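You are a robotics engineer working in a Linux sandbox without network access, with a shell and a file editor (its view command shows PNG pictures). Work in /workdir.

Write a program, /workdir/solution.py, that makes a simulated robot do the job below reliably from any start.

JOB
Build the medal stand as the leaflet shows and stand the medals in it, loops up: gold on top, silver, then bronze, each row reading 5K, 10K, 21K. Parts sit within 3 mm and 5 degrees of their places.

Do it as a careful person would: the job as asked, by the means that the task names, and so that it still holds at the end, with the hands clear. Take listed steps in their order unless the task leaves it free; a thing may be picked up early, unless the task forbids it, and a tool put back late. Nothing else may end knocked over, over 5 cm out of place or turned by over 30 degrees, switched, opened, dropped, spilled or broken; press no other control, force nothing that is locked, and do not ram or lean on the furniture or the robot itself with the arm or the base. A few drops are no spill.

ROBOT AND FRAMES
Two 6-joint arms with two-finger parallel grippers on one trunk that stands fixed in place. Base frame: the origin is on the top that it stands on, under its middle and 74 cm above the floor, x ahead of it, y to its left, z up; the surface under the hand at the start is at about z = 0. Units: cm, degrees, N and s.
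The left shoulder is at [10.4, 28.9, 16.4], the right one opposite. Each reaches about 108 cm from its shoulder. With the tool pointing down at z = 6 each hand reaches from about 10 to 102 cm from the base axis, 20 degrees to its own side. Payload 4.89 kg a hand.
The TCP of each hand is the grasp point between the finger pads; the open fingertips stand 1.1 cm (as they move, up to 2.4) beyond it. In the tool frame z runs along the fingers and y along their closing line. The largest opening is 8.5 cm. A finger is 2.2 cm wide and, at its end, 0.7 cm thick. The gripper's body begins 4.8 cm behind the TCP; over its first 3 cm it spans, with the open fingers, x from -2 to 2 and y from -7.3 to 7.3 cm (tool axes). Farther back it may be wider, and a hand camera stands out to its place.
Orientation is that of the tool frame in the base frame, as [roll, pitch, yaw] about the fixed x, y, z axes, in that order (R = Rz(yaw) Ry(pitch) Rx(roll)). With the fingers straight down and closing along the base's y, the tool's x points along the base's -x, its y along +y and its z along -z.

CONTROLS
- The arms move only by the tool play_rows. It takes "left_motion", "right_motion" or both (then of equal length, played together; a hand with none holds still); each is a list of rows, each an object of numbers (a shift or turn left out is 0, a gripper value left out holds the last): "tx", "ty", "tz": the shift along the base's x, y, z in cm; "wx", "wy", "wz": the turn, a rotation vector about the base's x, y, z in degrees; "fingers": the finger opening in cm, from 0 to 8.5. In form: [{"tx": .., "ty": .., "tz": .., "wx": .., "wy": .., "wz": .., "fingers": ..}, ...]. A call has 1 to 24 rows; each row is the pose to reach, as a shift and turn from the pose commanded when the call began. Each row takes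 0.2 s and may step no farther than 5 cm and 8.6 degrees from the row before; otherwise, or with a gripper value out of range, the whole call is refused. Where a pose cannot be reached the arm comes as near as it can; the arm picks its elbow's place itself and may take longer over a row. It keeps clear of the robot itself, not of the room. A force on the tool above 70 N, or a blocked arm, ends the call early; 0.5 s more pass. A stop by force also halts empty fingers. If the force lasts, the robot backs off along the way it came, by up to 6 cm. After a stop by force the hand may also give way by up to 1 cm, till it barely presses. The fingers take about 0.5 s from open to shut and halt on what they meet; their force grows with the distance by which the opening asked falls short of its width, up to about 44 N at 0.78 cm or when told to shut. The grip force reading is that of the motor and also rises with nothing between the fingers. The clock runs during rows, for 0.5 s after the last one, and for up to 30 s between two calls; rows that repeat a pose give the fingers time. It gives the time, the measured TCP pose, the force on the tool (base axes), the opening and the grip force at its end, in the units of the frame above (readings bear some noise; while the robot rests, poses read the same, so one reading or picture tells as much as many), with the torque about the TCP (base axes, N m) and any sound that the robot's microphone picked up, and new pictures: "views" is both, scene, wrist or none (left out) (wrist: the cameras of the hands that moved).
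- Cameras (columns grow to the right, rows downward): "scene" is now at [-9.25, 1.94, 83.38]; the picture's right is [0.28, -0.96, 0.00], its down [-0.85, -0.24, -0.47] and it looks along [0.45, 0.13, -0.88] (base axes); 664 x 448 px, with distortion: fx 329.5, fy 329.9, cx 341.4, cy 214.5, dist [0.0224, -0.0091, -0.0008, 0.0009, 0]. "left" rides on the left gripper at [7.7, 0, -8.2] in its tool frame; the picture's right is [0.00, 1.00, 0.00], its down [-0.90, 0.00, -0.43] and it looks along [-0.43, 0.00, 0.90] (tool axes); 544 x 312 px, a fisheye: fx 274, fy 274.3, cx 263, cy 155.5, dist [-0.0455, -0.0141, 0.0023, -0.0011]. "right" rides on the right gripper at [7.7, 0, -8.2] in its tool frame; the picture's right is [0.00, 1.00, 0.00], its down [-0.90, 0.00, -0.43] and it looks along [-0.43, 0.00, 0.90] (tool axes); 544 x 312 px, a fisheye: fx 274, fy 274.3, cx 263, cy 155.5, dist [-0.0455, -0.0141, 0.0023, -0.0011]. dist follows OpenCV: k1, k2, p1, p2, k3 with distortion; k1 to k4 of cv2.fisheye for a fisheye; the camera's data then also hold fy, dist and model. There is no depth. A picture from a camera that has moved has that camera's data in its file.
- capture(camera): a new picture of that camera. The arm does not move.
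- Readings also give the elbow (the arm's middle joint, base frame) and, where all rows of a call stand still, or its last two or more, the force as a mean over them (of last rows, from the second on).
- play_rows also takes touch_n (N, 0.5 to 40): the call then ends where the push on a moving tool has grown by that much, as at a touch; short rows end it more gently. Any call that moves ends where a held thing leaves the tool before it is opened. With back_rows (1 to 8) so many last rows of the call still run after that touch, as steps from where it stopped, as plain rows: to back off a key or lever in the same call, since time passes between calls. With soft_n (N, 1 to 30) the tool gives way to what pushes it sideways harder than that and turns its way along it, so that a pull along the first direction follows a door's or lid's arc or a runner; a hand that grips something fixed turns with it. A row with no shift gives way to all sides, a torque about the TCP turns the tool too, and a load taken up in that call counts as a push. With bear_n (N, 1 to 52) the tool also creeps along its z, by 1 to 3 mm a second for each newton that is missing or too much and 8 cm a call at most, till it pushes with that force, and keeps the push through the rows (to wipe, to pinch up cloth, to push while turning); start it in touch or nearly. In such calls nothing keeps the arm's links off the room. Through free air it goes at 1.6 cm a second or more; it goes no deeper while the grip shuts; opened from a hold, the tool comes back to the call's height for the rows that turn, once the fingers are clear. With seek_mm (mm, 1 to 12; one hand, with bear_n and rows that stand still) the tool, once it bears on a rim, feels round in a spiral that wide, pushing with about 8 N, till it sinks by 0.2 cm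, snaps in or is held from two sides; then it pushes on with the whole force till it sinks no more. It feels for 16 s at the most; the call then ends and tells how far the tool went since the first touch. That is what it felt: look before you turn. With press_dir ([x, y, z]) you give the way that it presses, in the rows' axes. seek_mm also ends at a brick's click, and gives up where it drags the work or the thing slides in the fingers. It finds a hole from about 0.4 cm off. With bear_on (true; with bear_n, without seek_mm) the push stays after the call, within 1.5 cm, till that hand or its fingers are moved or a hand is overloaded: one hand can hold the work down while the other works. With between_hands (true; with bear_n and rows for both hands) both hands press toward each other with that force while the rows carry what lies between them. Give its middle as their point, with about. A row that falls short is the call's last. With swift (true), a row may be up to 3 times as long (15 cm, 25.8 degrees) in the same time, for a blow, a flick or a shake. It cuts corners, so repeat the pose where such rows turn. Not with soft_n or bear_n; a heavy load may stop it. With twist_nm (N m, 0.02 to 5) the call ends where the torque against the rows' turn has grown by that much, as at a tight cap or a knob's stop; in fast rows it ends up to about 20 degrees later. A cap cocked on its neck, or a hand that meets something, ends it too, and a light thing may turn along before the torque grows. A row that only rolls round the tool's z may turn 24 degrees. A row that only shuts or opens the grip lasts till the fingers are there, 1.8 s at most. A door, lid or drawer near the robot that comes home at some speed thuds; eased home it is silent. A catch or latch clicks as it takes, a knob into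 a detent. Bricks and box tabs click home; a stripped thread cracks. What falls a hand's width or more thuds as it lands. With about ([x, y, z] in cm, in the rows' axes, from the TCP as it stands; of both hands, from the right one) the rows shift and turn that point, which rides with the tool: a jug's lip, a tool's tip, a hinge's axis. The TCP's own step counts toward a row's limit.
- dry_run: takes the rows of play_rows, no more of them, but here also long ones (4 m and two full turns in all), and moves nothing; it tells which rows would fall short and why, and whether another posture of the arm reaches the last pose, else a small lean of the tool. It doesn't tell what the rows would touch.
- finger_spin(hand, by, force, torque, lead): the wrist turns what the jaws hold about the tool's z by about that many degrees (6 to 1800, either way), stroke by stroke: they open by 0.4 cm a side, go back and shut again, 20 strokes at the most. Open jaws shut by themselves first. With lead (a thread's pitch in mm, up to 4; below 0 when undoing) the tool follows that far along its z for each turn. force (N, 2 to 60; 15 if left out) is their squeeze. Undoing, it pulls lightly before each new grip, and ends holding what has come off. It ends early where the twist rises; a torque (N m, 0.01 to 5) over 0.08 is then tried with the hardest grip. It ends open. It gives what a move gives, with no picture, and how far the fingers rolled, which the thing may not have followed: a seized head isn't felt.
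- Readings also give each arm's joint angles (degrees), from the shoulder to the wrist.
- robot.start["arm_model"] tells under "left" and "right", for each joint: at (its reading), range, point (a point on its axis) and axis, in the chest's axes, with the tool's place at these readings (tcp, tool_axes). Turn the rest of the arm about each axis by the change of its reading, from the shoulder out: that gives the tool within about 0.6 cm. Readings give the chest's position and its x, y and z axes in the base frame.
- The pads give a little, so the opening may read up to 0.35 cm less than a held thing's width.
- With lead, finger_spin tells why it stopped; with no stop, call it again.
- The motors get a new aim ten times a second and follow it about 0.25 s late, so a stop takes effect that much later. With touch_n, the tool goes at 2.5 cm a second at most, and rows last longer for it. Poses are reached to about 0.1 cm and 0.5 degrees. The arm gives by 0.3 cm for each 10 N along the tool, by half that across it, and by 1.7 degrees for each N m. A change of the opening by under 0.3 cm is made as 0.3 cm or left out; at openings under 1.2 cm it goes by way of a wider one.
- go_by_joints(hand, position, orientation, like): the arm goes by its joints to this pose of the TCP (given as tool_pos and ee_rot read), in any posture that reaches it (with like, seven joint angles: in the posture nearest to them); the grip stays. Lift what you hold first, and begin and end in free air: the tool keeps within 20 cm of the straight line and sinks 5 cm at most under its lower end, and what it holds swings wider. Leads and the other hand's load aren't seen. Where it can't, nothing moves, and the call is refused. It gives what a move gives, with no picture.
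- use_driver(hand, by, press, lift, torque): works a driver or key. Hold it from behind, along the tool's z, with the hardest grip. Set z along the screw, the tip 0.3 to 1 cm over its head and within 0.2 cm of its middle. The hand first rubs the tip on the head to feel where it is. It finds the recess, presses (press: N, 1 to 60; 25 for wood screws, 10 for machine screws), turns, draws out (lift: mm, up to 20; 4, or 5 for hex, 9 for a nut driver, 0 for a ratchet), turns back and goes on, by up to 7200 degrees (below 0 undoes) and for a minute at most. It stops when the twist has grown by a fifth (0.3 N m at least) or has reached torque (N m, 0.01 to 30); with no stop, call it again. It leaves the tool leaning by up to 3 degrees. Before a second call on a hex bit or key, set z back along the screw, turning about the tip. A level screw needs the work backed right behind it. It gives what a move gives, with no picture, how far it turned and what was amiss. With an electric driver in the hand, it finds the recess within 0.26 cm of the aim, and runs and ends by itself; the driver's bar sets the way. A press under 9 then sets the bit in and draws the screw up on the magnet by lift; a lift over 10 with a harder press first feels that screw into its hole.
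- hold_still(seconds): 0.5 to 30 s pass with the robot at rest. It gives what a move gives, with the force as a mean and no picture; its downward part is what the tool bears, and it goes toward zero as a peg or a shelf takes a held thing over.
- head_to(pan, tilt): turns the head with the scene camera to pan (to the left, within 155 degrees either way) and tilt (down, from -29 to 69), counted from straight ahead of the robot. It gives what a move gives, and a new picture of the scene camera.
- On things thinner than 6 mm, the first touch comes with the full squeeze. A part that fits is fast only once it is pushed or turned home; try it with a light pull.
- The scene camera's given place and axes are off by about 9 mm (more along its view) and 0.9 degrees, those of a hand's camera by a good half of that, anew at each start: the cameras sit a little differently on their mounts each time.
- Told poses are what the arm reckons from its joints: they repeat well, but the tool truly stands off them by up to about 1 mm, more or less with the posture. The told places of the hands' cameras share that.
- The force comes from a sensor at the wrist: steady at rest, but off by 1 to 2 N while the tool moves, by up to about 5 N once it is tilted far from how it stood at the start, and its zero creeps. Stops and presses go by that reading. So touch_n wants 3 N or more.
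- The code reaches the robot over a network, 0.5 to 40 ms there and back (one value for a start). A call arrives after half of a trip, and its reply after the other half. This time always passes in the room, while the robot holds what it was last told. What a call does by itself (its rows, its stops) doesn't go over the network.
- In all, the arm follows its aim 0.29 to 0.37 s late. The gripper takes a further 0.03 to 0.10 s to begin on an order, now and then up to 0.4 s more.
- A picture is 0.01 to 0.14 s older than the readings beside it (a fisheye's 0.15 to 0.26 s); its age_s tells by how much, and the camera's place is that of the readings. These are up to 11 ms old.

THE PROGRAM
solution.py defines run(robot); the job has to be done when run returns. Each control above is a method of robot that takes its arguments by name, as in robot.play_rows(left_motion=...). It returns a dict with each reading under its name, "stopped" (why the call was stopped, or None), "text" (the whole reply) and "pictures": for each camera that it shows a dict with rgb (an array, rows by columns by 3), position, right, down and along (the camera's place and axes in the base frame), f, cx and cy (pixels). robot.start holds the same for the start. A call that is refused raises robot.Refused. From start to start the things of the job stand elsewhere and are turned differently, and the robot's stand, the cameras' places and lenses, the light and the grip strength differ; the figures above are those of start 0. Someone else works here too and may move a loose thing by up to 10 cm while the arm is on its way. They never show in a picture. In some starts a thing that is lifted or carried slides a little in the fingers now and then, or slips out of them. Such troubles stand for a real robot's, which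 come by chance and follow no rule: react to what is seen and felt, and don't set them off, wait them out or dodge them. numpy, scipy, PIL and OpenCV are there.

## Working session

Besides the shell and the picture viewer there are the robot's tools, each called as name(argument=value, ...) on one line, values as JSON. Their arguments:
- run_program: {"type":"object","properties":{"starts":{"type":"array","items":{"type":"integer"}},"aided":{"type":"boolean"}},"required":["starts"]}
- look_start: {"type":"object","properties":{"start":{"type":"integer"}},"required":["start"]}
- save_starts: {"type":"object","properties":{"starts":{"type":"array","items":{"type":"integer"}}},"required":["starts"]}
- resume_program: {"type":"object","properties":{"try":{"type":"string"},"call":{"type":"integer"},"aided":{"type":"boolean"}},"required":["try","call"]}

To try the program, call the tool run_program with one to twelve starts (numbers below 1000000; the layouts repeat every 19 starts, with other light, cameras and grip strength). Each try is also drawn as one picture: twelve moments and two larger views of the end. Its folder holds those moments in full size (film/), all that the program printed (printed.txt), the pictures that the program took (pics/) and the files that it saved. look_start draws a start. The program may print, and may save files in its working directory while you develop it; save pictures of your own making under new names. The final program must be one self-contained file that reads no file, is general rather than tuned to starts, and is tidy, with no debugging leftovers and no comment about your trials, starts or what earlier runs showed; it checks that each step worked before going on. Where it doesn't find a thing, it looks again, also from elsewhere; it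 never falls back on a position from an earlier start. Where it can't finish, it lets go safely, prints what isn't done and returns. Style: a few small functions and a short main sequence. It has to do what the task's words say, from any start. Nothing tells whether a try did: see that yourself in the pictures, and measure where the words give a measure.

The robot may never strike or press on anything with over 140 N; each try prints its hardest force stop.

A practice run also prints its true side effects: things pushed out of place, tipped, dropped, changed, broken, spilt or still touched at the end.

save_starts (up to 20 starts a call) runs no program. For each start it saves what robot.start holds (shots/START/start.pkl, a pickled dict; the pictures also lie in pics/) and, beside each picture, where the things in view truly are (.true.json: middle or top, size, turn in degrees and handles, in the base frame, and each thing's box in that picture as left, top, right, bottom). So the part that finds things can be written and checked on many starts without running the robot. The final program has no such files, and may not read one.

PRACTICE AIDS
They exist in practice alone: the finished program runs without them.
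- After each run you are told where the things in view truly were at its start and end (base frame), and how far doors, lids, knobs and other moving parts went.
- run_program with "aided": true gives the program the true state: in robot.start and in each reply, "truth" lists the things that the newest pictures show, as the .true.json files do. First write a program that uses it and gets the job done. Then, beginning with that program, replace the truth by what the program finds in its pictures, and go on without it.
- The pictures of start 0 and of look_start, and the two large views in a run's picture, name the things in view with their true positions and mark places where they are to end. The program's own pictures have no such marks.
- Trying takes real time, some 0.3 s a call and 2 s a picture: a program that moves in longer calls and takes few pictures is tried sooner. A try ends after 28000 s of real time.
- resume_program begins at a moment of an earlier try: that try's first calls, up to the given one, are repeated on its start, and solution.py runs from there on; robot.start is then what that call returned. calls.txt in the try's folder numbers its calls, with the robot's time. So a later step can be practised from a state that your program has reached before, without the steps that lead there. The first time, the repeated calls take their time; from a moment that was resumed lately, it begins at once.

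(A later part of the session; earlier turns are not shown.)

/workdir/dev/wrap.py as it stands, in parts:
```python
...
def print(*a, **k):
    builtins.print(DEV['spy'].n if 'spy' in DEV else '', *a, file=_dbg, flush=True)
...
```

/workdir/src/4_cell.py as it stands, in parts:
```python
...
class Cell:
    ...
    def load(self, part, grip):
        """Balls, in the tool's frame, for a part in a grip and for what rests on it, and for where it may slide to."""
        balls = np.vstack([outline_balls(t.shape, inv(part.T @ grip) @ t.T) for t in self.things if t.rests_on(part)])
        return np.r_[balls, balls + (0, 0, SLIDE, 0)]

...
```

```bash
cd /workdir && cat src/3_sight.py && ls runs/022_start1008 runs/022_start1008/pics | head -100 && cat runs/022_start1008/printed.txt
```

```text
# ---------------------------------------------------------------- seeing

GRID = 0.6
TABLE = np.stack(np.meshgrid(np.arange(-8, 80, GRID), np.arange(-75, 90, GRID), indexing='ij'), -1)


def flat_grid(z):
    return np.c_[TABLE.reshape(-1, 2), np.full(TABLE[..., 0].size, z)]


def behind_boxes(points, eye, boxes):
    """Which points are hidden from the eye by any of the boxes."""
    hidden = np.zeros(len(points), bool)
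    for T, half in boxes:
        start, ray = (points - T[:3, 3]) @ T[:3, :3], (eye - points) @ T[:3, :3] + 1e-9
        a, b = (-half - start) / ray, (half - start) / ray
        enter, leave = np.minimum(a, b).max(1), np.maximum(a, b).min(1)
        hidden |= (leave > np.maximum(enter, 0)) & (enter < 1)
    return hidden


def behind_balls(points, eye, balls):
    ray, offset = points - eye, balls[:, :3] - eye
    far = norm(ray, axis=1, keepdims=True)
    along = np.clip(ray / far @ offset.T, 0, far)
    return ((offset ** 2).sum(1) - along ** 2 < balls[:, 3] ** 2).any(1)


class Shot:
    """A picture of a hand camera, and what of the robot may stand in its way."""

    def __init__(self, picture, arm, other_arm):
        self.lens, self.arm, self.tool, self.width = picture, arm, arm.T, arm.width
        self.image = cv2.GaussianBlur(picture['rgb'].astype(np.float32), (0, 0), 0.6)
        told = pose(picture['position'])
        told[:3, :3] = Rotation.from_matrix(np.array([picture[k] for k in ('right', 'down', 'along')]).T).as_matrix()
        self.on_tool = inv(arm.T) @ told
        self.hands = arm.finger_boxes() + other_arm.finger_boxes()
        self.robot = np.r_[arm.body(arm.joints(arm.T))[1], other_arm.balls(), MAST_BALLS]

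    @property
    def T(self):
        return self.tool @ self.arm.mount @ self.on_tool

    def bent(self, angle):
        return angle * np.polyval([*self.lens['dist'][3::-1], 1], angle ** 2)

    def project(self, points):
        local = apply(inv(self.T), points)
        radius = norm(local[:, :2], axis=1) + 1e-9
        bent = self.bent(np.minimum(np.arctan2(radius, local[:, 2]), 1.3)) / radius
        return local[:, :2] * bent[:, None] * (self.lens['f'], self.lens['fy']) + (self.lens['cx'], self.lens['cy'])

    def sees(self, points, boxes=()):
        """Which points lie in the picture with neither the robot nor a box in front."""
        pixel, eye = self.project(points), self.T[:3, 3]
        seen = ((pixel > 6) & (pixel < np.array(self.image.shape[1::-1]) - 7)).all(1)
        seen &= norm(pixel - (self.lens['cx'], self.lens['cy']), axis=1) < 0.9 * self.lens['f']
        seen[seen] = ~behind_balls(points[seen], eye, self.robot)
        seen[seen] = ~behind_boxes(points[seen], eye, self.hands + list(boxes))
        return seen

    def colours(self, points):
        pixel = self.project(points).T[::-1]
        return np.transpose([map_coordinates(self.image[..., i], pixel, order=1, mode='nearest') for i in range(3)]) + 1

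    def white(self):
        table = flat_grid(0)[::17]
        table = self.colours(table[self.sees(table) & (norm(table[:, :2] - (35, 0), axis=1) < 65)])
        return np.median(table[table.sum(1) >= np.median(table.sum(1))], 0) if len(table) else 150

    def tints(self, points):
        """Brightness, red over green and green over blue at these points, as logarithms and against the table's."""
        r, g, b = np.log(self.colours(points) / self.white).T
        return np.c_[(r + g + b) / 3, r - g, g - b]

    def ink(self):
        """A picture of the thin dark lines alone."""
        brush = cv2.getStructuringElement(cv2.MORPH_ELLIPSE, (9, 9))
        return np.minimum(cv2.morphologyEx(np.log(self.image.sum(2) + 30), cv2.MORPH_BLACKHAT, brush), 0.6)

    def green(self):
        """A picture of what is green alone."""
        r, g, b = np.moveaxis(np.log(self.image / self.white + 0.03), 2, 0)
        return np.float32(np.clip(np.minimum(g - r + 0.06, 2.5 * (g - b)) / 0.35, 0, 1))

    def toward(self, pixel):
        """The camera's pose, turned to look along the ray of a pixel."""
        offset = np.subtract(pixel, (self.lens['cx'], self.lens['cy'])) / self.lens['f']
        angles = np.linspace(0, 1.3, 50)
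        angle = np.interp(norm(offset), self.bent(angles), angles)
        return self.T @ pose(turn=np.cross(Z, [*offset, 0]) * np.degrees(angle) / (norm(offset) + 1e-9))

    def edges_of(self, thing, things):
        """Which edge points of a thing should show clearly."""
        edges = placed_edges(thing, slice(None))
        ray = self.T[:3, 3] - edges[:, :3]
        far = norm(ray, axis=1)
        steep = norm(np.cross(ray, edges[:, 3:6]), axis=1) / far
        scale = self.lens['f'] / (far ** 2 * steep + 1e-6)
        narrow, wide = np.sort([(ray * edges[:, i:i + 3]).sum(1) * scale for i in (6, 9)], 0)
        clear = (wide > 2.5) & ((narrow < 0.6) | (narrow > 2.5)) & (steep > 0.4) & (edges[:, 2] > 0.15)
        boxes = [box for other in things if other is not thing for box in other.boxes(0.15)]
        if len(thing.shape.boxes) > 1:
            boxes += thing.boxes(-0.02)
        clear[clear] = self.sees(edges[clear, :3], boxes)
        return clear

    def find_edges(self, edges, reach):
        """For each edge point: how many pixels off the picture's edge lies, its contrast, and pixels per cm."""
        points = edges[:, :3]
        pixel = self.project(points)
        slopes = np.stack([self.project(points + 0.01 * axis) - pixel for axis in (X, Y, Z)], 2) / 0.01
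        along = np.einsum('nij,nj->ni', slopes, edges[:, 3:6])
        along /= norm(along, axis=1, keepdims=True)
        across = along[:, ::-1] * (1, -1)
        slope = np.einsum('ni,nij->nj', across, slopes)
        offsets = np.arange(-reach - 1, reach + 1.1, 0.25)
        grid = pixel[:, None] + offsets[:, None] * across[:, None]
        profile = sum(cv2.remap(self.image, np.float32(grid + s * along[:, None]), None, cv2.INTER_CUBIC,
                                borderMode=cv2.BORDER_REPLICATE) for s in (-1, 0, 1)) / 3
        change = (profile[:, 4:] - profile[:, :-4]) / (profile.mean((1, 2), keepdims=True) + 20)
        contrast, offsets = norm(change, axis=2), offsets[3:-3]
        left, middle, right = contrast[:, :-2], contrast[:, 1:-1], contrast[:, 2:]
        brighter_inside = change.sum(2)[:, 1:-1] * ((slope * edges[:, 9:12]).sum(1) * edges[:, 12])[:, None] > 0
        score = np.where((middle >= left) & (middle > right) & ~brighter_inside,
                         middle * np.exp(-(offsets / reach) ** 2), 0)
        best = np.arange(len(points)), score.argmax(1)
        fine = 0.125 * (left - right)[best] / np.minimum((left - 2 * middle + right)[best], -1e-6)
        return offsets[best[1]] + np.clip(fine, -0.2, 0.2), middle[best] * (score[best] > 0), slope


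def twist_slopes(T, points, slope):
    """How far the points move across their edges, in pixels, per cm and per degree that the frame T moves."""
    return np.c_[slope @ T[:3, :3], np.radians(np.cross(points - T[:3, 3], slope) @ T[:3, :3])]


ON_TABLE = (3, 3, 0.04, 0.08, 0.08, 8)
FIXED, MOUNT = (1e-4,) * 6, (0.6, 0.003, 0.6, 0.6, 0.6, 0.6)
FAINT = 0.04


def placed_edges(thing, chosen):
    T, own = thing.T, thing.shape.edges[chosen]
    return np.c_[apply(T, own[:, :3]), (own[:, 3:12].reshape(-1, 3) @ T[:3, :3].T).reshape(-1, 9), own[:, 12]]


def fit(thing, shots, things, leeway=ON_TABLE, reach=6, mount_leeway=FIXED):
    """Moves a thing, with what rests on it, till its edges lie on those in the shots.

    The leeways say how far it, and the camera on its mount, may be off in their own axes. Returns the share of
    edge points that match, along the thing or across it, whichever is less.
    """
    group = [t for t in things if t.rests_on(thing)]
    stiffness, total = 1 / np.r_[leeway, mount_leeway] ** 2, np.zeros(12)
    for turn, window in enumerate([reach, reach] + [r for r in (10, 7, 5, 3) if r < reach] + [2, 2]):
        if turn % 2 == 0 and window > 2 or turn == 0:
            chosen = [[shot.edges_of(t, things) for t in group] for shot in shots]
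        found = []
        for shot, picks in zip(shots, chosen):
            edges = np.vstack([placed_edges(t, pick) for t, pick in zip(group, picks)])
            if len(edges):
                offset, contrast, slope = shot.find_edges(edges, window)
                found.append(np.c_[twist_slopes(thing.T, edges[:, :3], slope),
                                   -twist_slopes(shot.tool, edges[:, :3], slope),
                                   offset, contrast, np.abs(edges[:, 3:6] @ thing.T[:3, 0])])
        if not found:
            return 0.0
        found = np.vstack(found)
        slopes, (offset, contrast, lengthwise), step = found[:, :12], found[:, 12:].T, np.zeros(12)
        trust = (contrast > FAINT) * np.minimum(contrast / 0.2, 1)
        for _ in range(6):
            weighted = slopes.T * trust / (1 + ((offset - slopes @ step) / (window / 4)) ** 2)
            step = np.linalg.solve(weighted @ slopes + np.diag(stiffness), weighted @ offset - stiffness * total)
        total += step
        thing.place = thing.place @ pose(step[:3], step[3:6])
        shots[0].arm.mount = pose(step[6:9], step[9:]) @ shots[0].arm.mount
    match = (contrast > FAINT) & (np.abs(offset - slopes @ step) < 1)
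    return min(match[part].sum() / (part.sum() + 2) for part in (lengthwise > 0.7, lengthwise <= 0.7))
runs/022_start1008:
calls.txt
film
film.png
pics
printed.txt
solution.py

runs/022_start1008/pics:
000_left.json
000_left.png
000_right.json
000_right.png
000_scene.json
000_scene.png
007_right.json
007_right.png
012_right.json
012_right.png
015_right.json
015_right.png
019_right.json
019_right.png
032_right.json
032_right.png
035_right.json
035_right.png
039_right.json
039_right.png
042_right.json
042_right.png
055_right.json
055_right.png
060_right.json
060_right.png
063_right.json
063_right.png
067_right.json
067_right.png
Stopped: not all things were found. Not in place: all parts.
```

```bash
cd /workdir && cat src/4_cell.py && head -70 runs/022_start1008/calls.txt | cut -c1-160
```

```text
# ---------------------------------------------------------------- getting about

SLIDE = 1.5
DETOURS = [(height, None) for height in (0, 22, 28, 36, 46, 57)] + list(itertools.product((28, 57), (50, 20, -10, -40)))


def outline_balls(shape, T):
    """Balls along the rim of a shape at a pose."""
    radius = max(shape.thickness * 0.7, 0.8)
    return moved_balls(T, np.vstack([balls_along(a, b, radius, 1 + int(norm(b - a) / 1.5))
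                                     for a, b in zip(shape.corners, np.roll(shape.corners, 1, 0))]))


def thinned(poses, count):
    return [poses[i] for i in np.unique(np.linspace(0, len(poses) - 1, count).round().astype(int))]


def sweep(a, b):
    """Closely spaced joint angles from a to b."""
    change = np.abs(b - a)
    return np.linspace(a, b, 2 + int(max(change[0] + change[3:].sum(), 2 * change[:3].max()) / 7))


def best_first(options):
    return [option[1:] for option in sorted(options, key=lambda option: -option[0])]


def around(point, distance, height, bearings):
    return [point + (distance * np.cos(a), distance * np.sin(a), height) for a in np.radians(bearings)]


class Cell:
    """Both arms, and what is known of the things on the table."""

    def __init__(self, robot):
        self.robot, self.things, self.walls = robot, [], np.array([78.0, 69.0])
        self.arms, self.active, self.failures = (Arm(robot, 'left'), Arm(robot, 'right')), None, collections.Counter()

    def other(self, arm):
        return self.arms[arm is self.arms[0]]

    def held(self, arm):
        return next((t for t in self.things if t.holder is arm), None)

    def doubt(self, part, arm):
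        """A random mark against a way by an arm that has failed with this part, so that another is tried."""
        return min(self.failures[part, arm], 2) * RANDOM.random()

    def shoot(self, arm):
        return Shot(self.robot.capture(camera=arm.name)['pictures'][arm.name], arm, self.other(arm))

    def boxes(self, *but):
        """The boxes of all things but these and what rests on them."""
        return [box for t in self.things if not any(t.rests_on(other) for other in but) for box in t.boxes()]

    def load(self, part, grip):
        """Balls, in the tool's frame, for a part in a grip and for what rests on it, and for where it may slide to."""
        balls = np.vstack([outline_balls(t.shape, inv(part.T @ grip) @ t.T) for t in self.things if t.rests_on(part)])
        return np.r_[balls, balls + (0, 0, SLIDE, 0)]

    def clearance(self, arm, joints, load=NOTHING, partner=None, part=None, low=False):
        """The least room that the arm and its load have at any of these joint angles.

        The partner is parked unless given. A load that is low, at its seat, may be near the other things.
        """
        joints = np.reshape(joints, (-1, 6))
        if not ((joints >= JOINT_LOW) & (joints <= JOINT_HIGH)).all():
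            return -np.inf
        partner = np.r_[self.other(arm).parked if partner is None else partner, MAST_BALLS]
        room, links, hands, loads = (joints[:, 2].min() - JOINT_LOW[2] - 3) / 10, [], [], []
        for q in joints:
            T, near, fore, hand = arm.body(q)
            links, hands, loads = links + [near[4:], fore], hands + [hand], loads + [moved_balls(T, load)]
            room = min(room, ball_gap(np.r_[hand, loads[-1]], near) - 1 + 0.7 * low,
                       ball_gap(np.r_[hand, loads[-1]], partner) + 0.5)
        balls, boxes = np.vstack(links + hands + ([] if low else loads)), self.boxes(part, arm)
        return min(room, ball_gap(balls, partner) - 1, box_gap(balls, boxes) + 1, box_gap(np.vstack(links), boxes),
                   (balls[:, 2] - balls[:, 3]).min(), (self.walls - balls[:, :2] - balls[:, 3:]).min())

    def route(self, arm, start, goal, load=NOTHING, partner=None, part=None, need=0.3):
        """Poses from start to goal: up, over by the joints and down till just above the parts; and the rest."""
        load, found = np.r_[load, finger_balls(arm.width)], []
        parts = [t for t in self.things
                 if t.shape.holds and not isinstance(t.root.holder, Arm) and not t.rests_on(part)]
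        tallest = max([0] + [apply(t.T, t.shape.corners)[:, 2].max() for t in parts])
        least = [max(0, tallest + 1.5 - (moved_balls(T, load)[:, 2] - load[:, 3]).min()) for T in (start, goal)]
        for height, heading in DETOURS:
            top, over = (raised(T, max(up, height - T[2, 3])) for T, up in zip((start, goal), least))
            upright = [arm.joints(T) for T in line(start, top, 4) + line(goal, over, 4)]
            a, b = arm.joints(top), arm.joints(over)
            room = self.clearance(arm, upright, load, partner, part, low=True) + 0.3
            if room > need:
                via = [] if heading is None else [PARKED + (arm.inward * heading, 0, 0, 0, 0, (a[5] + b[5]) / 2)]
                joints = np.vstack([sweep(p, q)[1:] for p, q in zip([a] + via, via + [b])])
                room = min(room + 1, self.clearance(arm, joints, load, partner, part))
                found += [(room - height / 60, top, joints)] * int(room > need)
            if room > 2.5 or height == 57 and found:
                break
        if not found:
            return None
        poses, (top, joints) = [start], best_first(found)[0]
        for T in [top] + [arm.body(q)[0] for q in joints] + [raised(goal, least[1])]:
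            poses += line(poses[-1], T, 4.5, 8)
        return poses[1:], line(poses[-1], goal, 1.5) if least[1] else []

    def go(self, arm, goal, fingers=None):
        """Takes the tool to a pose by a clear way, if there is one; down among the parts it goes by feel."""
        part, start = self.held(arm), arm.T
        load, need = (self.load(part, inv(part.place)), 0) if part else (NOTHING, 0.3)
        route = self.route(arm, start, goal, load, self.other(arm).balls(), need=need)
        if not route or not arm.can_play(thinned(route[0] + route[1], 24)):
            return False
        free, low = route
        if arm.play(free + [goal] * 2 * (not low), fingers) or low and arm.play(low + [goal] * 2, touch_n=8):
            reached = np.argmin([norm(T - arm.T) for T in free])
            arm.move(([start] + free)[max(reached - 1, 0)], step=1.5)
            raise Astray('something is in the way')
        return True

    def park(self, arm):
        """Folds the arm upright, turned inward as far as it can go."""
        for heading in (90, 60, 30, 0, -30, -60):
            goal = arm.body(PARKED + (arm.inward * heading, 0, 0, 0, 0, 0))[0]
            if norm(goal - arm.T) < 1 or self.go(arm, goal):
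                arm.parked = arm.balls()
                return

    def use(self, arm):
        """Gets the other arm out of this one's way."""
        if arm is not self.active:
            self.park(self.other(arm))
            self.active = arm

    def view(self, target, eyes):
        """A picture of a point from one of these places, or None. A hand with a part takes it, staying upright."""
        busy, options = [arm for arm in self.arms if self.held(arm)], []
        leans = [0 * X] if busy else [0 * X, 20 * X, -20 * X, 20 * Y, -20 * Y]
        for arm, eye, yaw, lean in itertools.product(busy or self.arms, eyes, range(0, 360, 15), leans):
            T = flat(*eye, yaw) @ pose(turn=lean) @ DOWN @ pose(-CAMERA[:3, 3])
            x, y, z = apply(inv(T @ CAMERA), target)
            across, down, joints = np.degrees(np.arctan2(x, z)), np.degrees(np.arctan2(y, z)), arm.joints(T)
            if abs(across) < 33 and -22 < down < 3 and self.clearance(arm, joints, finger_balls(arm.width)) > 2:
                travel = np.abs(joints - arm.joints(arm.T)).max() if arm is self.active else 400
                options.append((abs(down + 10) + 0.3 * abs(across) + 0.2 * norm(lean) + 0.2 * travel, arm, T))
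        for _, arm, T in sorted(options, key=lambda option: option[0])[:8]:
            self.use(arm)
            if self.go(arm, T, None if busy else 1.2):
                shot = self.shoot(arm)
                shot.hands += [box for t in self.things if t.rests_on(arm) for box in t.boxes(0.5)]
                return shot

    def views(self, target, distance, height, bearings):
        """Pictures of a point from about these bearings, as far as they can be had."""
        shots = (self.view(target, around(target, distance, height, bearing + np.array([0, -18, 18]))
                           + around(target, distance, height + 6, [bearing])) for bearing in bearings)
        return [shot for shot in shots if shot]
1 1.7 s play_rows
2 3.8 s play_rows
3 4.0 s dry_run
4 8.7 s play_rows
5 11.8 s play_rows
6 11.8 s capture
7 11.8 s dry_run
8 16.5 s play_rows
9 17.6 s play_rows
10 17.6 s capture
11 17.6 s dry_run
12 21.5 s play_rows
13 21.5 s capture
14 21.5 s dry_run
15 24.8 s play_rows
16 24.8 s capture
17 25.4 s dry_run
18 25.5 s dry_run
19 25.9 s dry_run
20 30.5 s play_rows
21 32.6 s play_rows
22 32.9 s dry_run
23 37.6 s play_rows
24 42.3 s play_rows
25 43.2 s play_rows
26 43.2 s capture
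27 43.2 s dry_run
28 47.9 s play_rows
29 47.9 s capture
30 48.0 s dry_run
31 52.7 s play_rows
32 52.7 s capture
33 52.7 s dry_run
34 55.8 s play_rows
35 55.8 s capture
36 56.4 s dry_run
37 56.4 s dry_run
38 56.7 s dry_run
39 61.4 s play_rows
40 64.0 s play_rows
41 64.4 s dry_run
42 69.0 s play_rows
43 73.7 s play_rows
44 75.8 s play_rows
45 75.8 s capture
46 75.9 s dry_run
47 80.5 s play_rows
48 82.0 s play_rows
49 82.0 s capture
50 82.1 s dry_run
51 85.8 s play_rows
52 85.8 s capture
53 85.8 s dry_run
54 89.1 s play_rows
55 89.1 s capture
56 89.7 s dry_run
57 89.7 s dry_run
58 90.1 s dry_run
59 94.8 s play_rows
60 96.4 s play_rows
```

View /workdir/runs/022_start1008/film.png

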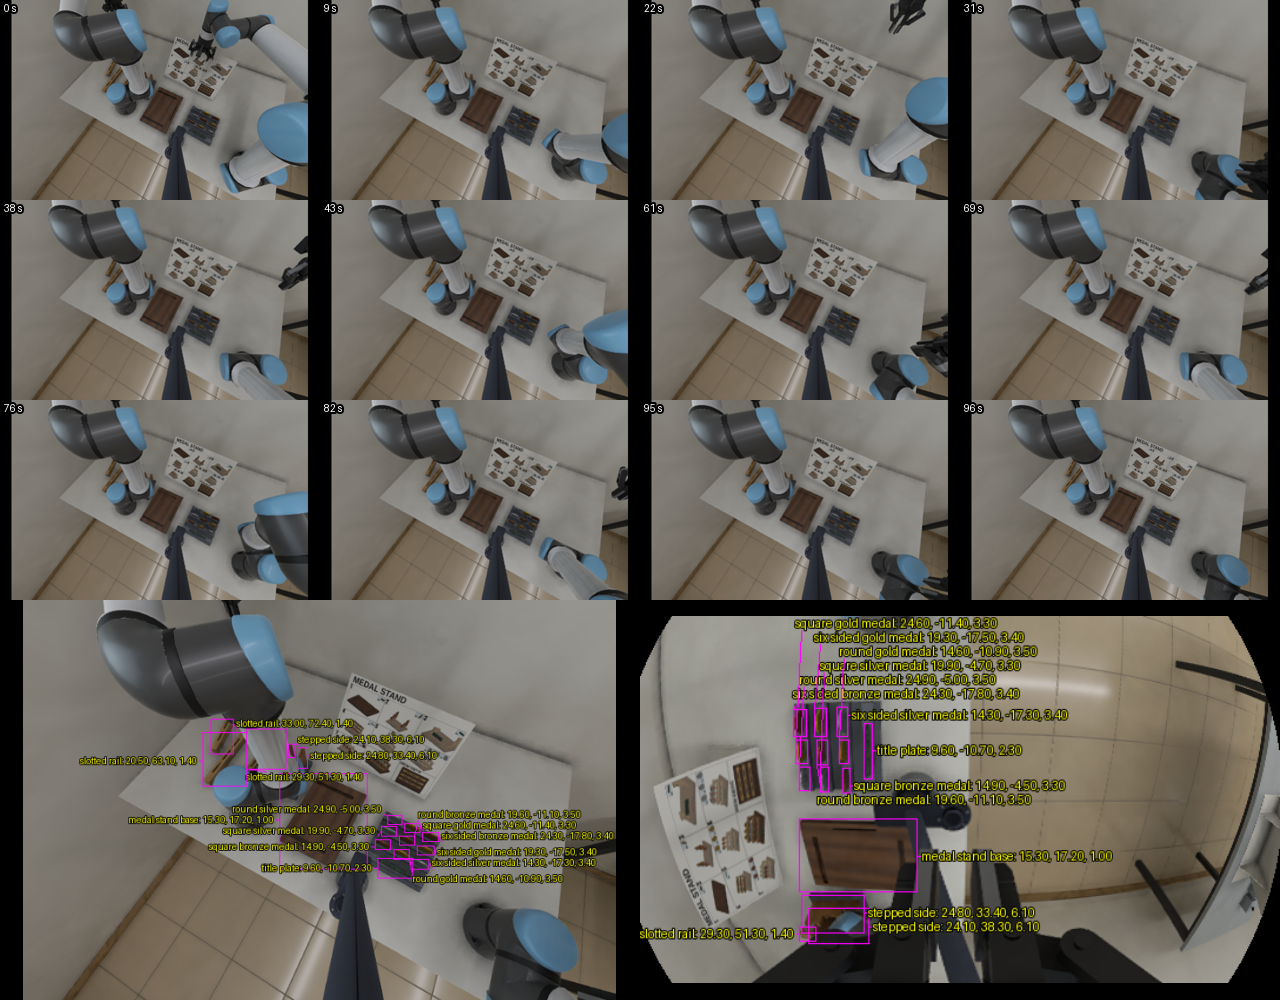

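```bash
cd /workdir && cat src/2_arm.py
```

```text
# ---------------------------------------------------------------- the arms

UPPER_ARM, FOREARM, SIDEWAYS, WRIST, TOOL = 42.5, 39.2, 13.4, 10.0, 24.2
JOINT_LOW, JOINT_HIGH = np.array([-165, -85, 14, -80, -70, -171]), np.array([165, 100, 157, 80, 70, 171])
CAMERA = pose((7.7, 0, -8.2), -25.5 * Y) @ flat(0, 0, 0, 90)
PARKED = np.array([0, -26, 73, 0, 0, 0])
HAND_BALLS = np.array([(0, s * y, z, r) for s in (-1, 1)
                       for y, z, r in ((3.3, -2.7, 0.8), (4.6, -4.6, 0.8), (5.7, -6.4, 0.9), (1.6, -5, 2))]
                      + [(0, 0, -8.7, 3.8), (0, 0, -13, 3.8), (0, 0, -18, 4), (0, 0, -28, 4.2),
                         (5, 0, -10, 1.5), (8.2, 0, -9, 2.5)])
MAST_BALLS = np.array([(0, 0, 2, 5)] + [(x, 0, 10, 3) for x in (-6, -2, 1, 4)]
                      + [(-1 - z / 9, 0, 11 + z, 2.6) for z in range(3, 66, 4)] + [(-9, 0, 83, 9)])
NOTHING = np.zeros((0, 4))


def balls_along(a, b, radius, count):
    return np.c_[np.linspace(a, b, count), np.full(count, radius)]


def moved_balls(T, balls):
    return np.c_[apply(T, balls[:, :3]), balls[:, 3]]


def ball_gap(these, those):
    return (norm(these[:, None, :3] - those[None, :, :3], axis=2) - these[:, 3:] - those[:, 3]).min()


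def box_gap(balls, boxes):
    """The least distance between any of the balls and any of the boxes."""
    if not boxes:
        return np.inf
    T, half = map(np.array, zip(*boxes))
    local = (balls[None, :, :3] - T[:, None, :3, 3]) @ T[:, :3, :3]
    return (norm(np.maximum(np.abs(local) - half[:, None], 0), axis=2) - balls[:, 3]).min()


def fingertips(opening):
    """How far the fingertips stand beyond the TCP."""
    return 1.1 + np.sqrt(5.75 ** 2 - (opening / 2 - 0.57) ** 2) - 4.4


def finger_balls(opening):
    """Balls, in the tool's frame, that fill the fingers at this opening."""
    spots = [(x, 0.35, 0.35) for x in (-0.75, 0, 0.75)] + [(0, 4.8, 1.5)]
    spots += [(x, back, 0.6) for x in (-0.5, 0.5) for back in (1.3, 2.2, 3.1)]
    return np.array([(x, s * (opening / 2 + r), fingertips(opening) - back, r)
                     for x, back, r in spots for s in (-1, 1)])


def link_balls(opening):
    """Balls for the corners of the fingers' links, which swing out as the hand opens."""
    spots = ((0.8, opening / 2 + 2.2, 4.8), (0.5, opening / 4 + 4.3, 6.8))
    return np.array([(a * x, b * y, fingertips(opening) - back, 0.9)
                     for x, y, back in spots for a in (-1, 1) for b in (-1, 1)])


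class Arm:
    """One arm: its readings, its kinematics and its moves."""

    def __init__(self, robot, name):
        self.robot, self.name, self.inward = robot, name, 1 if name == 'right' else -1
        self.foot = np.add(robot.start['arm_model'][name]['point'][0], robot.start['chest position'])
        self.mount, self.gripped, self.parked = np.eye(4), 0, NOTHING
        self.read(robot.start)

    def read(self, reply):
        self.T = pose(reply[self.name + '_tool_pos'])
        self.T[:3, :3] = Rotation.from_euler('xyz', reply[self.name + '_ee_rot'], degrees=True).as_matrix()
        self.width = reply[self.name + '_width']

    def joints(self, T):
        """Heading, lean, elbow and the three wrist angles for a tool pose; not a number where there are none."""
        reach = T[:3, 3] - TOOL * T[:3, 2] - self.foot
        with np.errstate(invalid='ignore'):
            heading = np.arctan2(reach[1], reach[0]) - self.inward * np.arcsin(SIDEWAYS / norm(reach[:2]))
            out, left = np.cos(heading) * X + np.sin(heading) * Y, np.cos(heading) * Y - np.sin(heading) * X
            link = np.cross(T[:3, 2], left)
            link /= norm(link)
            r, h = (reach - WRIST * link) @ out, reach[2] - WRIST * link[2]
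            elbow = np.arccos((r * r + h * h - UPPER_ARM ** 2 - FOREARM ** 2) / (2 * UPPER_ARM * FOREARM))
        lean = np.arctan2(r, h) - np.arctan2(FOREARM * np.sin(elbow), UPPER_ARM + FOREARM * np.cos(elbow))
        return np.degrees([heading, lean, elbow, np.arctan2(link[2], link @ out), np.arcsin(T[:3, 2] @ left),
                           np.arctan2(-T[:3, 1] @ link, -T[:3, 0] @ link)])

    def body(self, q):
        """The tool pose at these joint angles, and balls that fill the trunk end, the forearm and the hand."""
        swing = flat(*self.foot, q[0])
        inward = self.inward * swing[:3, 1]
        shoulder, bulge = self.foot + 13.8 * inward, self.foot + 13.3 * inward - 1.5 * Z
        elbow = shoulder + UPPER_ARM * (swing @ pose(turn=q[1] * Y))[:3, 2]
        wrist = elbow - 13.1 * inward + FOREARM * (swing @ pose(turn=(q[1] + q[2]) * Y))[:3, 2]
        link = swing @ pose(turn=-q[3] * Y)
        T = link @ pose(turn=q[4] * X) @ pose(turn=q[5] * Z) @ DOWN
        knuckle = wrist + 12.7 * inward + WRIST * link[:3, 0]
        T[:3, 3] = knuckle + TOOL * T[:3, 2]
        near = np.r_[balls_along(self.foot - 13 * Z, self.foot, 6.5, 4),
                     balls_along(self.foot, self.foot + 15.8 * inward, 6, 5),
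                     balls_along(bulge - swing[:3, 0], bulge + swing[:3, 0], 7.4, 2),
                     balls_along(shoulder, elbow, 5.2, 11), balls_along(elbow, elbow - 13.1 * inward, 6, 3)]
        fore = np.r_[balls_along(elbow - 13.1 * inward, wrist, 4.2, 9),
                     balls_along(wrist, wrist + 12.7 * inward, 4.2, 3)]
        return T, near, fore, np.r_[balls_along(knuckle - 15 * link[:3, 0], knuckle, 4.2, 4),
                                    moved_balls(T, HAND_BALLS)]

    def balls(self):
        return np.vstack(self.body(self.joints(self.T))[1:])

    def finger_boxes(self):
        """Boxes round the pads and their links, as they stand now."""
        tip, y = fingertips(self.width), self.width / 2
        parts = ((1.1, y + 0.6, 0.6, tip - 1.9, 1.9), (1.5, y + 1.7, 1.7, tip - 5, 1.4), (2, 0, 7.3, tip - 9, 3))
        return [(self.T @ flat(0, s * middle, z), np.array([half_x, half_y, half_z]) + 0.08)
                for half_x, middle, half_y, z, half_z in parts for s in (-1, 1)]

    def rows(self, poses):
        """The poses as shifts and turns from where the tool is."""
        rows, last = [], np.zeros(3)
        for T in poses:
            turn = turn_of(T @ inv(self.T))
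            last = min(turn, turn * (1 - 360 / max(norm(turn), 1e-9)), key=lambda w: norm(w - last))
            rows.append(dict(zip(('tx', 'ty', 'tz', 'wx', 'wy', 'wz'), map(float, [*(T - self.T)[:3, 3], *last]))))
        return rows

    def can_play(self, poses):
        return 'short' not in self.robot.dry_run(**{self.name + '_motion': self.rows(poses)})['text']

    def play(self, poses, fingers=None, **options):
        """Moves through closely spaced poses; tells why it stopped early, if it did."""
        while poses:
            poses = line(self.T, poses[0], 4.8, 8.3) + poses[1:]
            rows, poses = self.rows(poses[:20]), poses[20:]
            if fingers is not None:
                rows = [dict(row, fingers=fingers) for row in rows]
            reply = self.robot.play_rows(**{self.name + '_motion': rows}, **options)
            self.read(reply)
            if self.width < self.gripped - 0.3 or self.gripped and 'left the tool' in (reply['stopped'] or ''):
                raise Slipped('it slipped out of the fingers')
            if reply['stopped']:
                return reply['stopped']

    def move(self, T, fingers=None, step=3.5, rest=2, **options):
        """Moves straight to a pose and rests there for some rows."""
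        return self.play(line(self.T, T, step) + [T] * rest, fingers, **options)
```

```bash
cd /workdir && cat src/8_job.py && cat runs/022_start1008/pics/000_left.json && ls shots | wc -l && ls shots | tr '\n' ' '
```

```text
# ---------------------------------------------------------------- checking

def shows_seated(cell, shot, part):
    """Whether a shot shows a part sitting where it was put."""
    place, base_place = part.place, part.root.place
    fit(part.root, [shot], [t for t in cell.things if t is not part], (0.3, 0.3, 0.2, 0.5, 0.5, 1), 4)
    seated = part.T
    if part.shape in PRINTS:
        match, T = climb(lambda poses: print_match(part.shape, poses, shot, TEXT_DOTS),
                         seated[None], hub(part.shape), (0.1, 0, 0.1, 0, 4, 0), 10)
        good = match > 0.45 and norm(apply(T - seated, hub(part.shape))) < 0.4 and norm(turn_of(inv(seated) @ T)) < 4
    else:
        match, T = fit(part, [shot], cell.things, (0.3, 0.03, 0.5, 1, 6, 0.5), 4), part.T
        good = match > 0.45 and apply(T - seated, part.shape.corners)[:, 2].max() < 0.3
    print('  check', part.name, bool(good), round(match, 2), apply(inv(seated) @ T - np.eye(4), hub(part.shape)).round(2), turn_of(inv(seated) @ T).round(1))  #D
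    part.place, part.root.place = place, base_place
    return good


def check(cell, base, parts):
    """Looks whether parts sit well in the stand; those that are seen not to count as fallen."""
    looks = 0
    for bearing in (50, -50, 90, 0) if parts[0].shape is SIDE else (0, 22, -22, 0):
        middles = np.array([part.middle for part in parts])
        reach = 14 + np.ptp(middles, axis=0).max() / 2
        for shot in cell.views(middles.mean(0), reach, reach + 3, [yaw_of(base.T) - 90 + bearing]):
            if look_at(cell, shot, base) or not find_moved(cell, base):
                parts, looks = [part for part in parts if not shows_seated(cell, shot, part)], looks + 1
        if not parts or looks == 3:
            break
    for part in parts if looks else ():
        part.lose()


def check_all(cell, kit):
    """Checks all that is in the stand; sides that carry rails are vouched for by those."""
    parts = [t for t in kit.all if t.root is kit.base and t is not kit.base]
    parts = [t for t in parts if t.shape is not SIDE or not any(rail in parts for rail in kit.rails)]
    if parts:
        check(cell, kit.base, parts)


# ---------------------------------------------------------------- the job

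def leaflet_steps(kit):
    """The parts and their seats in the leaflet's order: sides, title plate, rails, then gold, silver and bronze."""
    base, medals = kit.base, {t.name: t for t in kit.medals}
    slots = sorted((Seat(base, flat(x, 1.5, 1, 90), 1, (0,)) for x in (-11, 11)), key=lambda seat: -seat.at(0)[0, 3])
    return (list(zip(sorted(kit.sides, key=lambda side: -side.T[1, 3]), slots))
            + [(kit.plate, Seat(base, flat(0, -8.5, 1), 1))]
            + [(rail, Seat(base, flat(0, y, z), 1.4))
               for rail, y, z in zip(kit.rails, (-3.5, 1.5, 6.5), (3.7, 6.7, 9.7))]
            + [(medals[f'{metal} {race} medal'], Seat(rail, flat(x, 0, 1.3), 1.5))
               for metal, rail in zip(METALS, kit.rails[::-1]) for race, x in zip(MEDALS, COLUMNS)])


def undone(steps):
    return [(part, seat) for part, seat in steps if part.holder is not seat.holder]


def can_bring_later(cell, steps, part, T, seat):
    """Whether one hand could bring a part from a pose on the table to its seat once these steps are done."""
    before = [(t, t.place, t.holder) for t in [part] + [earlier for earlier, _ in steps]]
    for earlier, its_seat in steps:
        earlier.put(its_seat.at(0), its_seat.holder)
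    part.put(T, None)
    possible = any(direct_ways(cell, part, seat))
    for t, place, holder in before:
        t.place, t.holder = place, holder
    return possible


def set_aside(cell, steps, rail):
    """Moves a rail to a place on the table from where it can be brought to its seat; tells whether it found one."""
    i = [part for part, _ in steps].index(rail)
    spots = (spot for spot in free_spots(cell, rail)
             if any(direct_ways(cell, rail, spot)) and can_bring_later(cell, steps[:i], rail, spot.at(0), steps[i][1]))
    return any(bring(cell, rail, spot) for spot in itertools.islice(spots, 3))


def lies_under(part, rail):
    x, y, z = apply(inv(rail.T), outline_balls(part.shape, part.T)[:, :3]).T
    return ((abs(x) < 13) & (abs(y) < 1.1) & (z < 0)).any()


def is_at(part, seat):
    return any(norm(apply(part.T - seat.at(yaw), part.shape.corners), axis=1).max() < 0.3 for yaw in seat.yaws)


def search(cell, kit, part, seat):
    """Looks for a fallen part: where it was lost, in the stand and the rack, then all over the table."""
    last = part.T
    expected = [last, seat.at(0)] + ([part.home.at(0)] if part.home else [])
    spots = [part.middle, kit.base.middle, kit.medal_rack.middle]
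    spots += [np.array([34, cell.walls[1] - y, 0]) for y in (54, 86, 22, 118)]
    if any(find_near(cell, part, spot * (1, 1, 0) + 4 * Z, expected) for spot in spots):
        return True
    part.place = last
    return False


def retrieve(cell, kit, steps, part, seat):
    """Finds a fallen part and brings it to its seat, or out of the way till its turn.

    Failing that, it draws the part into the open or takes a rail off. Tells whether it could do any of these.
    """
    rails = [rail for rail in kit.rails if rail.holder is kit.base]
    if search(cell, kit, part, seat):
        if is_at(part, seat):
            part.place, part.holder, part.fallen = seat.place, seat.holder, False
            return True
        is_due = all(earlier.shape in PRINTS and part.shape in PRINTS
                     for earlier, _ in undone(steps[:steps.index((part, seat))]))
        goals = [seat] * is_due + ([part.home] if part.home else free_spots(cell, part)[:12:4])
        if not any(lies_under(part, rail) for rail in rails) and any(bring(cell, part, goal) for goal in goals):
            check_step(cell, kit, steps, part)
            return True
        if drag(cell, part):
            return True
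    rails = [rail for rail in rails if norm((part.middle - kit.base.middle)[:2]) < 22]
    return any(set_aside(cell, steps, rail)
               for rail in sorted(rails, key=lambda rail: abs(apply(inv(rail.T), part.middle)[1])))


def check_step(cell, kit, steps, part):
    if part.root is kit.base:
        check(cell, kit.base, [part])
    if not undone(steps):
        check_all(cell, kit)


def clear_the_way(cell, steps):
    """Sets aside a rail that the sides would cut off from the arms, if there is one."""
    return any(set_aside(cell, steps, rail) for i, (rail, seat) in enumerate(steps)
               if rail.shape is RAIL and not can_bring_later(cell, steps[:i], rail, rail.T, seat))


def next_move(cell, kit, steps):
    """Sees to a fallen part, or else does the next step. A medal that cannot be got at waits for the others."""
    part, seat = min(undone(steps), key=lambda step: (step[0].waits, not step[0].fallen))
    if part.fallen:
        if not retrieve(cell, kit, steps, part, seat):
            if part.waits or part.shape not in PRINTS:
                raise Trouble(f'no hand can take the {part.name} to its place')
            part.waits = True
    elif len(undone(steps)) < len(steps) or not clear_the_way(cell, steps):
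        if not bring(cell, part, seat):
            part.lose()
        check_step(cell, kit, steps, part)


def build(cell, kit, steps):
    """Goes through the steps; after a mishap it frees the hands and looks the stand over first."""
    mishap = False
    for _ in range(3 * len(steps)):
        try:
            if mishap:
                for arm in cell.arms:
                    free_hand(cell, arm)
                check_all(cell, kit)
            if not undone(steps):
                return
            next_move(cell, kit, steps)
            mishap = False
        except (Astray, Slipped, cell.robot.Refused):
            print('MISHAP', __import__('sys').exc_info()[1])  #D
            mishap = True
    raise Trouble('too many things went wrong')


def run(robot):
    cell, kit, steps = Cell(robot), Kit(), None
    try:
        for arm in cell.arms:
            arm.move(raised(arm.T, max(0, 42 - arm.T[2, 3])), 1.2)
        survey(cell, kit)
        read_medals(cell, kit)
        steps = leaflet_steps(kit)
        build(cell, kit, steps)
    except (Trouble, robot.Refused) as trouble:
        missing = ', '.join(part.name for part, _ in undone(steps)) if steps else 'all parts'
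        print(f'Stopped: {trouble}. Not in place: {missing}.')
    for step, arm in itertools.product((free_hand, Cell.park), cell.arms):
        with contextlib.suppress(Trouble, robot.Refused):
            step(cell, arm)
{"position": [40.03, 63.49, 41.68], "right": [-0.001, 1.0, 0.0024], "down": [0.9017, -0.0001, 0.4322], "along": [0.4323, 0.0026, -0.9017], "f": 274.0, "cx": 263.0, "cy": 155.5, "fy": 274.3, "dist": [-0.0455, -0.0141, 0.0023, -0.0011], "model": "fisheye", "age_s": 0.205}19
0 1 10 11 12 13 14 15 16 17 18 2 3 4 5 6 7 8 9 
```

save_starts(starts=[1008])

```text
shots/1008: start.pkl, pics/000_scene.true.json, pics/000_right.true.json, pics/000_left.true.json
```

```bash
cd /workdir && cat > /tmp/a.py <<'E'
import pickle,glob
for s in [1008,1]+list(range(0,19)):
    d=pickle.load(open(f'shots/{s}/start.pkl','rb'))
    print(s,d['left_tool_pos'],d['left_ee_rot'],d['right_tool_pos'],d['right_ee_rot'],d['head pan, tilt'])
E
python3 /tmp/a.py
```

```text
1008 [47.66, 63.46, 33.65] [179.9, 0.1, 179.9] [46.8, 7.87, 26.74] [180.0, 0.0, 180.0] [26.8, 63.5]
1 [51.22, 58.33, 28.42] [-180.0, 0.0, 180.0] [38.48, 5.19, 33.02] [-180.0, 0.0, -180.0] [31.0, 64.4]
0 [54.78, 44.43, 28.86] [180.0, 0.0, -180.0] [55.39, -8.88, 34.65] [-180.0, 0.0, -180.0] [16.1, 62.1]
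1 [51.22, 58.33, 28.42] [-180.0, 0.0, 180.0] [38.48, 5.19, 33.02] [-180.0, 0.0, -180.0] [31.0, 64.4]
2 [52.45, 19.95, 33.66] [-180.0, 0.1, -180.0] [51.35, -22.55, 30.53] [-180.0, 0.0, 180.0] [23.2, 61.4]
3 [47.32, -3.6, 25.98] [180.0, 0.0, 180.0] [17.46, -81.59, 29.63] [-180.0, 0.0, -180.0] [0.7, 61.1]
4 [55.54, 8.43, 30.88] [-179.8, 0.0, -179.8] [62.33, -43.71, 28.52] [-180.0, 0.1, 180.0] [7.3, 63.4]
5 [65.01, 47.02, 32.39] [-180.0, 0.0, -180.0] [55.86, -5.05, 27.79] [179.9, 0.0, -180.0] [18.8, 62.1]
6 [61.18, 5.03, 29.52] [180.0, 0.0, -180.0] [50.16, -49.16, 32.7] [180.0, 0.0, -180.0] [10.6, 65.8]
7 [56.48, 41.36, 29.79] [179.9, 0.1, -180.0] [52.92, -18.61, 34.51] [-180.0, 0.0, -180.0] [16.1, 62.5]
8 [47.41, 2.97, 28.94] [180.0, 0.0, 180.0] [62.11, -48.32, 28.33] [-179.9, 0.0, 179.9] [3.0, 63.1]
9 [62.13, 4.21, 27.42] [-180.0, 0.0, 180.0] [39.56, -48.62, 31.49] [-180.0, 0.0, 180.0] [10.0, 64.9]
10 [65.63, 30.07, 25.8] [-180.0, 0.1, -179.9] [63.11, -20.18, 28.45] [-180.0, 0.0, -180.0] [28.4, 55.0]
11 [55.09, 23.56, 25.78] [-180.0, 0.0, 180.0] [49.62, -26.19, 34.55] [180.0, 0.0, 180.0] [26.9, 56.4]
12 [52.73, 19.18, 32.25] [-180.0, 0.0, 180.0] [52.53, -19.57, 32.44] [179.9, 0.1, -179.9] [16.7, 62.8]
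13 [57.43, 18.96, 34.74] [180.0, 0.0, -180.0] [58.01, -20.14, 26.72] [-180.0, 0.0, -180.0] [14.9, 52.5]
14 [59.59, 24.83, 35.13] [180.0, 0.0, -180.0] [54.77, -12.08, 29.56] [180.0, 0.0, -180.0] [24.7, 58.0]
15 [55.27, -9.57, 24.5] [-179.9, 0.1, -180.0] [14.62, -79.04, 34.21] [-180.0, 0.0, -180.0] [3.2, 63.5]
16 [38.78, -1.8, 34.52] [-180.0, 0.0, -180.0] [43.41, -52.83, 30.13] [180.0, 0.0, -179.9] [8.2, 62.0]
17 [38.53, -5.67, 31.28] [-179.8, 0.1, -180.0] [14.89, -79.23, 24.72] [180.0, 0.0, 180.0] [-5.2, 60.8]
18 [58.89, 7.56, 27.55] [-180.0, 0.0, -179.9] [36.44, -72.41, 29.52] [-180.0, 0.1, 179.7] [10.3, 58.1]
```

save_starts(starts=[2000,2001,2002,2003,2004,2005,2006,2007,2008,2009,2010,2011,2012,2013,2014,2015,2016,2017,2018,2019])

```text
shots/2000: start.pkl, pics/000_scene.true.json, pics/000_right.true.json, pics/000_left.true.json
shots/2001: start.pkl, pics/000_scene.true.json, pics/000_right.true.json, pics/000_left.true.json
shots/2002: start.pkl, pics/000_scene.true.json, pics/000_right.true.json, pics/000_left.true.json
shots/2003: start.pkl, pics/000_scene.true.json, pics/000_right.true.json, pics/000_left.true.json
shots/2004: start.pkl, pics/000_scene.true.json, pics/000_right.true.json, pics/000_left.true.json
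shots/2005: start.pkl, pics/000_scene.true.json, pics/000_right.true.json, pics/000_left.true.json
shots/2006: start.pkl, pics/000_scene.true.json, pics/000_right.true.json, pics/000_left.true.json
shots/2007: start.pkl, pics/000_scene.true.json, pics/000_right.true.json, pics/000_left.true.json
shots/2008: start.pkl, pics/000_scene.true.json, pics/000_right.true.json, pics/000_left.true.json
shots/2009: start.pkl, pics/000_scene.true.json, pics/000_right.true.json, pics/000_left.true.json
shots/2010: start.pkl, pics/000_scene.true.json, pics/000_right.true.json, pics/000_left.true.json
shots/2011: start.pkl, pics/000_scene.true.json, pics/000_right.true.json, pics/000_left.true.json
shots/2012: start.pkl, pics/000_scene.true.json, pics/000_right.true.json, pics/000_left.true.json
shots/2013: start.pkl, pics/000_scene.true.json, pics/000_right.true.json, pics/000_left.true.json
shots/2014: start.pkl, pics/000_scene.true.json, pics/000_right.true.json, pics/000_left.true.json
shots/2015: start.pkl, pics/000_scene.true.json, pics/000_right.true.json, pics/000_left.true.json
shots/2016: start.pkl, pics/000_scene.true.json, pics/000_right.true.json, pics/000_left.true.json
shots/2017: start.pkl, pics/000_scene.true.json, pics/000_right.true.json, pics/000_left.true.json
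shots/2018: start.pkl, pics/000_scene.true.json, pics/000_right.true.json, pics/000_left.true.json
shots/2019: start.pkl, pics/000_scene.true.json, pics/000_right.true.json, pics/000_left.true.json
```

save_starts(starts=[2020,2021,2022,2023,2024,2025,2026,2027,2028,2029,2030,2031,2032,2033,2034,2035,2036,2037,2038,2039])

```text
shots/2020: start.pkl, pics/000_scene.true.json, pics/000_right.true.json, pics/000_left.true.json
shots/2021: start.pkl, pics/000_scene.true.json, pics/000_right.true.json, pics/000_left.true.json
shots/2022: start.pkl, pics/000_scene.true.json, pics/000_right.true.json, pics/000_left.true.json
shots/2023: start.pkl, pics/000_scene.true.json, pics/000_right.true.json, pics/000_left.true.json
shots/2024: start.pkl, pics/000_scene.true.json, pics/000_right.true.json, pics/000_left.true.json
shots/2025: start.pkl, pics/000_scene.true.json, pics/000_right.true.json, pics/000_left.true.json
shots/2026: start.pkl, pics/000_scene.true.json, pics/000_right.true.json, pics/000_left.true.json
shots/2027: start.pkl, pics/000_scene.true.json, pics/000_right.true.json, pics/000_left.true.json
shots/2028: start.pkl, pics/000_scene.true.json, pics/000_right.true.json, pics/000_left.true.json
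shots/2029: start.pkl, pics/000_scene.true.json, pics/000_right.true.json, pics/000_left.true.json
shots/2030: start.pkl, pics/000_scene.true.json, pics/000_right.true.json, pics/000_left.true.json
shots/2031: start.pkl, pics/000_scene.true.json, pics/000_right.true.json, pics/000_left.true.json
shots/2032: start.pkl, pics/000_scene.true.json, pics/000_right.true.json, pics/000_left.true.json
shots/2033: start.pkl, pics/000_scene.true.json, pics/000_right.true.json, pics/000_left.true.json
shots/2034: start.pkl, pics/000_scene.true.json, pics/000_right.true.json, pics/000_left.true.json
shots/2035: start.pkl, pics/000_scene.true.json, pics/000_right.true.json, pics/000_left.true.json
shots/2036: start.pkl, pics/000_scene.true.json, pics/000_right.true.json, pics/000_left.true.json
shots/2037: start.pkl, pics/000_scene.true.json, pics/000_right.true.json, pics/000_left.true.json
shots/2038: start.pkl, pics/000_scene.true.json, pics/000_right.true.json, pics/000_left.true.json
shots/2039: start.pkl, pics/000_scene.true.json, pics/000_right.true.json, pics/000_left.true.json
```

save_starts(starts=[2040,2041,2042,2043,2044,2045,2046,2047,2048,2049,2050,2051,2052,2053,2054,2055,2056,2057,2058,2059])

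```text
shots/2040: start.pkl, pics/000_scene.true.json, pics/000_right.true.json, pics/000_left.true.json
shots/2041: start.pkl, pics/000_scene.true.json, pics/000_right.true.json, pics/000_left.true.json
shots/2042: start.pkl, pics/000_scene.true.json, pics/000_right.true.json, pics/000_left.true.json
shots/2043: start.pkl, pics/000_scene.true.json, pics/000_right.true.json, pics/000_left.true.json
shots/2044: start.pkl, pics/000_scene.true.json, pics/000_right.true.json, pics/000_left.true.json
shots/2045: start.pkl, pics/000_scene.true.json, pics/000_right.true.json, pics/000_left.true.json
shots/2046: start.pkl, pics/000_scene.true.json, pics/000_right.true.json, pics/000_left.true.json
shots/2047: start.pkl, pics/000_scene.true.json, pics/000_right.true.json, pics/000_left.true.json
shots/2048: start.pkl, pics/000_scene.true.json, pics/000_right.true.json, pics/000_left.true.json
shots/2049: start.pkl, pics/000_scene.true.json, pics/000_right.true.json, pics/000_left.true.json
shots/2050: start.pkl, pics/000_scene.true.json, pics/000_right.true.json, pics/000_left.true.json
shots/2051: start.pkl, pics/000_scene.true.json, pics/000_right.true.json, pics/000_left.true.json
shots/2052: start.pkl, pics/000_scene.true.json, pics/000_right.true.json, pics/000_left.true.json
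shots/2053: start.pkl, pics/000_scene.true.json, pics/000_right.true.json, pics/000_left.true.json
shots/2054: start.pkl, pics/000_scene.true.json, pics/000_right.true.json, pics/000_left.true.json
shots/2055: start.pkl, pics/000_scene.true.json, pics/000_right.true.json, pics/000_left.true.json
shots/2056: start.pkl, pics/000_scene.true.json, pics/000_right.true.json, pics/000_left.true.json
shots/2057: start.pkl, pics/000_scene.true.json, pics/000_right.true.json, pics/000_left.true.json
shots/2058: start.pkl, pics/000_scene.true.json, pics/000_right.true.json, pics/000_left.true.json
shots/2059: start.pkl, pics/000_scene.true.json, pics/000_right.true.json, pics/000_left.true.json
```

save_starts(starts=[2060,2061,2062,2063,2064,2065,2066,2067,2068,2069,2070,2071,2072,2073,2074,2075,2076,2077,2078,2079])

```text
shots/2060: start.pkl, pics/000_scene.true.json, pics/000_right.true.json, pics/000_left.true.json
shots/2061: start.pkl, pics/000_scene.true.json, pics/000_right.true.json, pics/000_left.true.json
shots/2062: start.pkl, pics/000_scene.true.json, pics/000_right.true.json, pics/000_left.true.json
shots/2063: start.pkl, pics/000_scene.true.json, pics/000_right.true.json, pics/000_left.true.json
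shots/2064: start.pkl, pics/000_scene.true.json, pics/000_right.true.json, pics/000_left.true.json
shots/2065: start.pkl, pics/000_scene.true.json, pics/000_right.true.json, pics/000_left.true.json
shots/2066: start.pkl, pics/000_scene.true.json, pics/000_right.true.json, pics/000_left.true.json
shots/2067: start.pkl, pics/000_scene.true.json, pics/000_right.true.json, pics/000_left.true.json
shots/2068: start.pkl, pics/000_scene.true.json, pics/000_right.true.json, pics/000_left.true.json
shots/2069: start.pkl, pics/000_scene.true.json, pics/000_right.true.json, pics/000_left.true.json
shots/2070: start.pkl, pics/000_scene.true.json, pics/000_right.true.json, pics/000_left.true.json
shots/2071: start.pkl, pics/000_scene.true.json, pics/000_right.true.json, pics/000_left.true.json
shots/2072: start.pkl, pics/000_scene.true.json, pics/000_right.true.json, pics/000_left.true.json
start 2073: the simulator could not run this start; take another
shots/2074: start.pkl, pics/000_scene.true.json, pics/000_right.true.json, pics/000_left.true.json
shots/2075: start.pkl, pics/000_scene.true.json, pics/000_right.true.json, pics/000_left.true.json
shots/2076: start.pkl, pics/000_scene.true.json, pics/000_right.true.json, pics/000_left.true.json
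shots/2077: start.pkl, pics/000_scene.true.json, pics/000_right.true.json, pics/000_left.true.json
shots/2078: start.pkl, pics/000_scene.true.json, pics/000_right.true.json, pics/000_left.true.json
shots/2079: start.pkl, pics/000_scene.true.json, pics/000_right.true.json, pics/000_left.true.json
```

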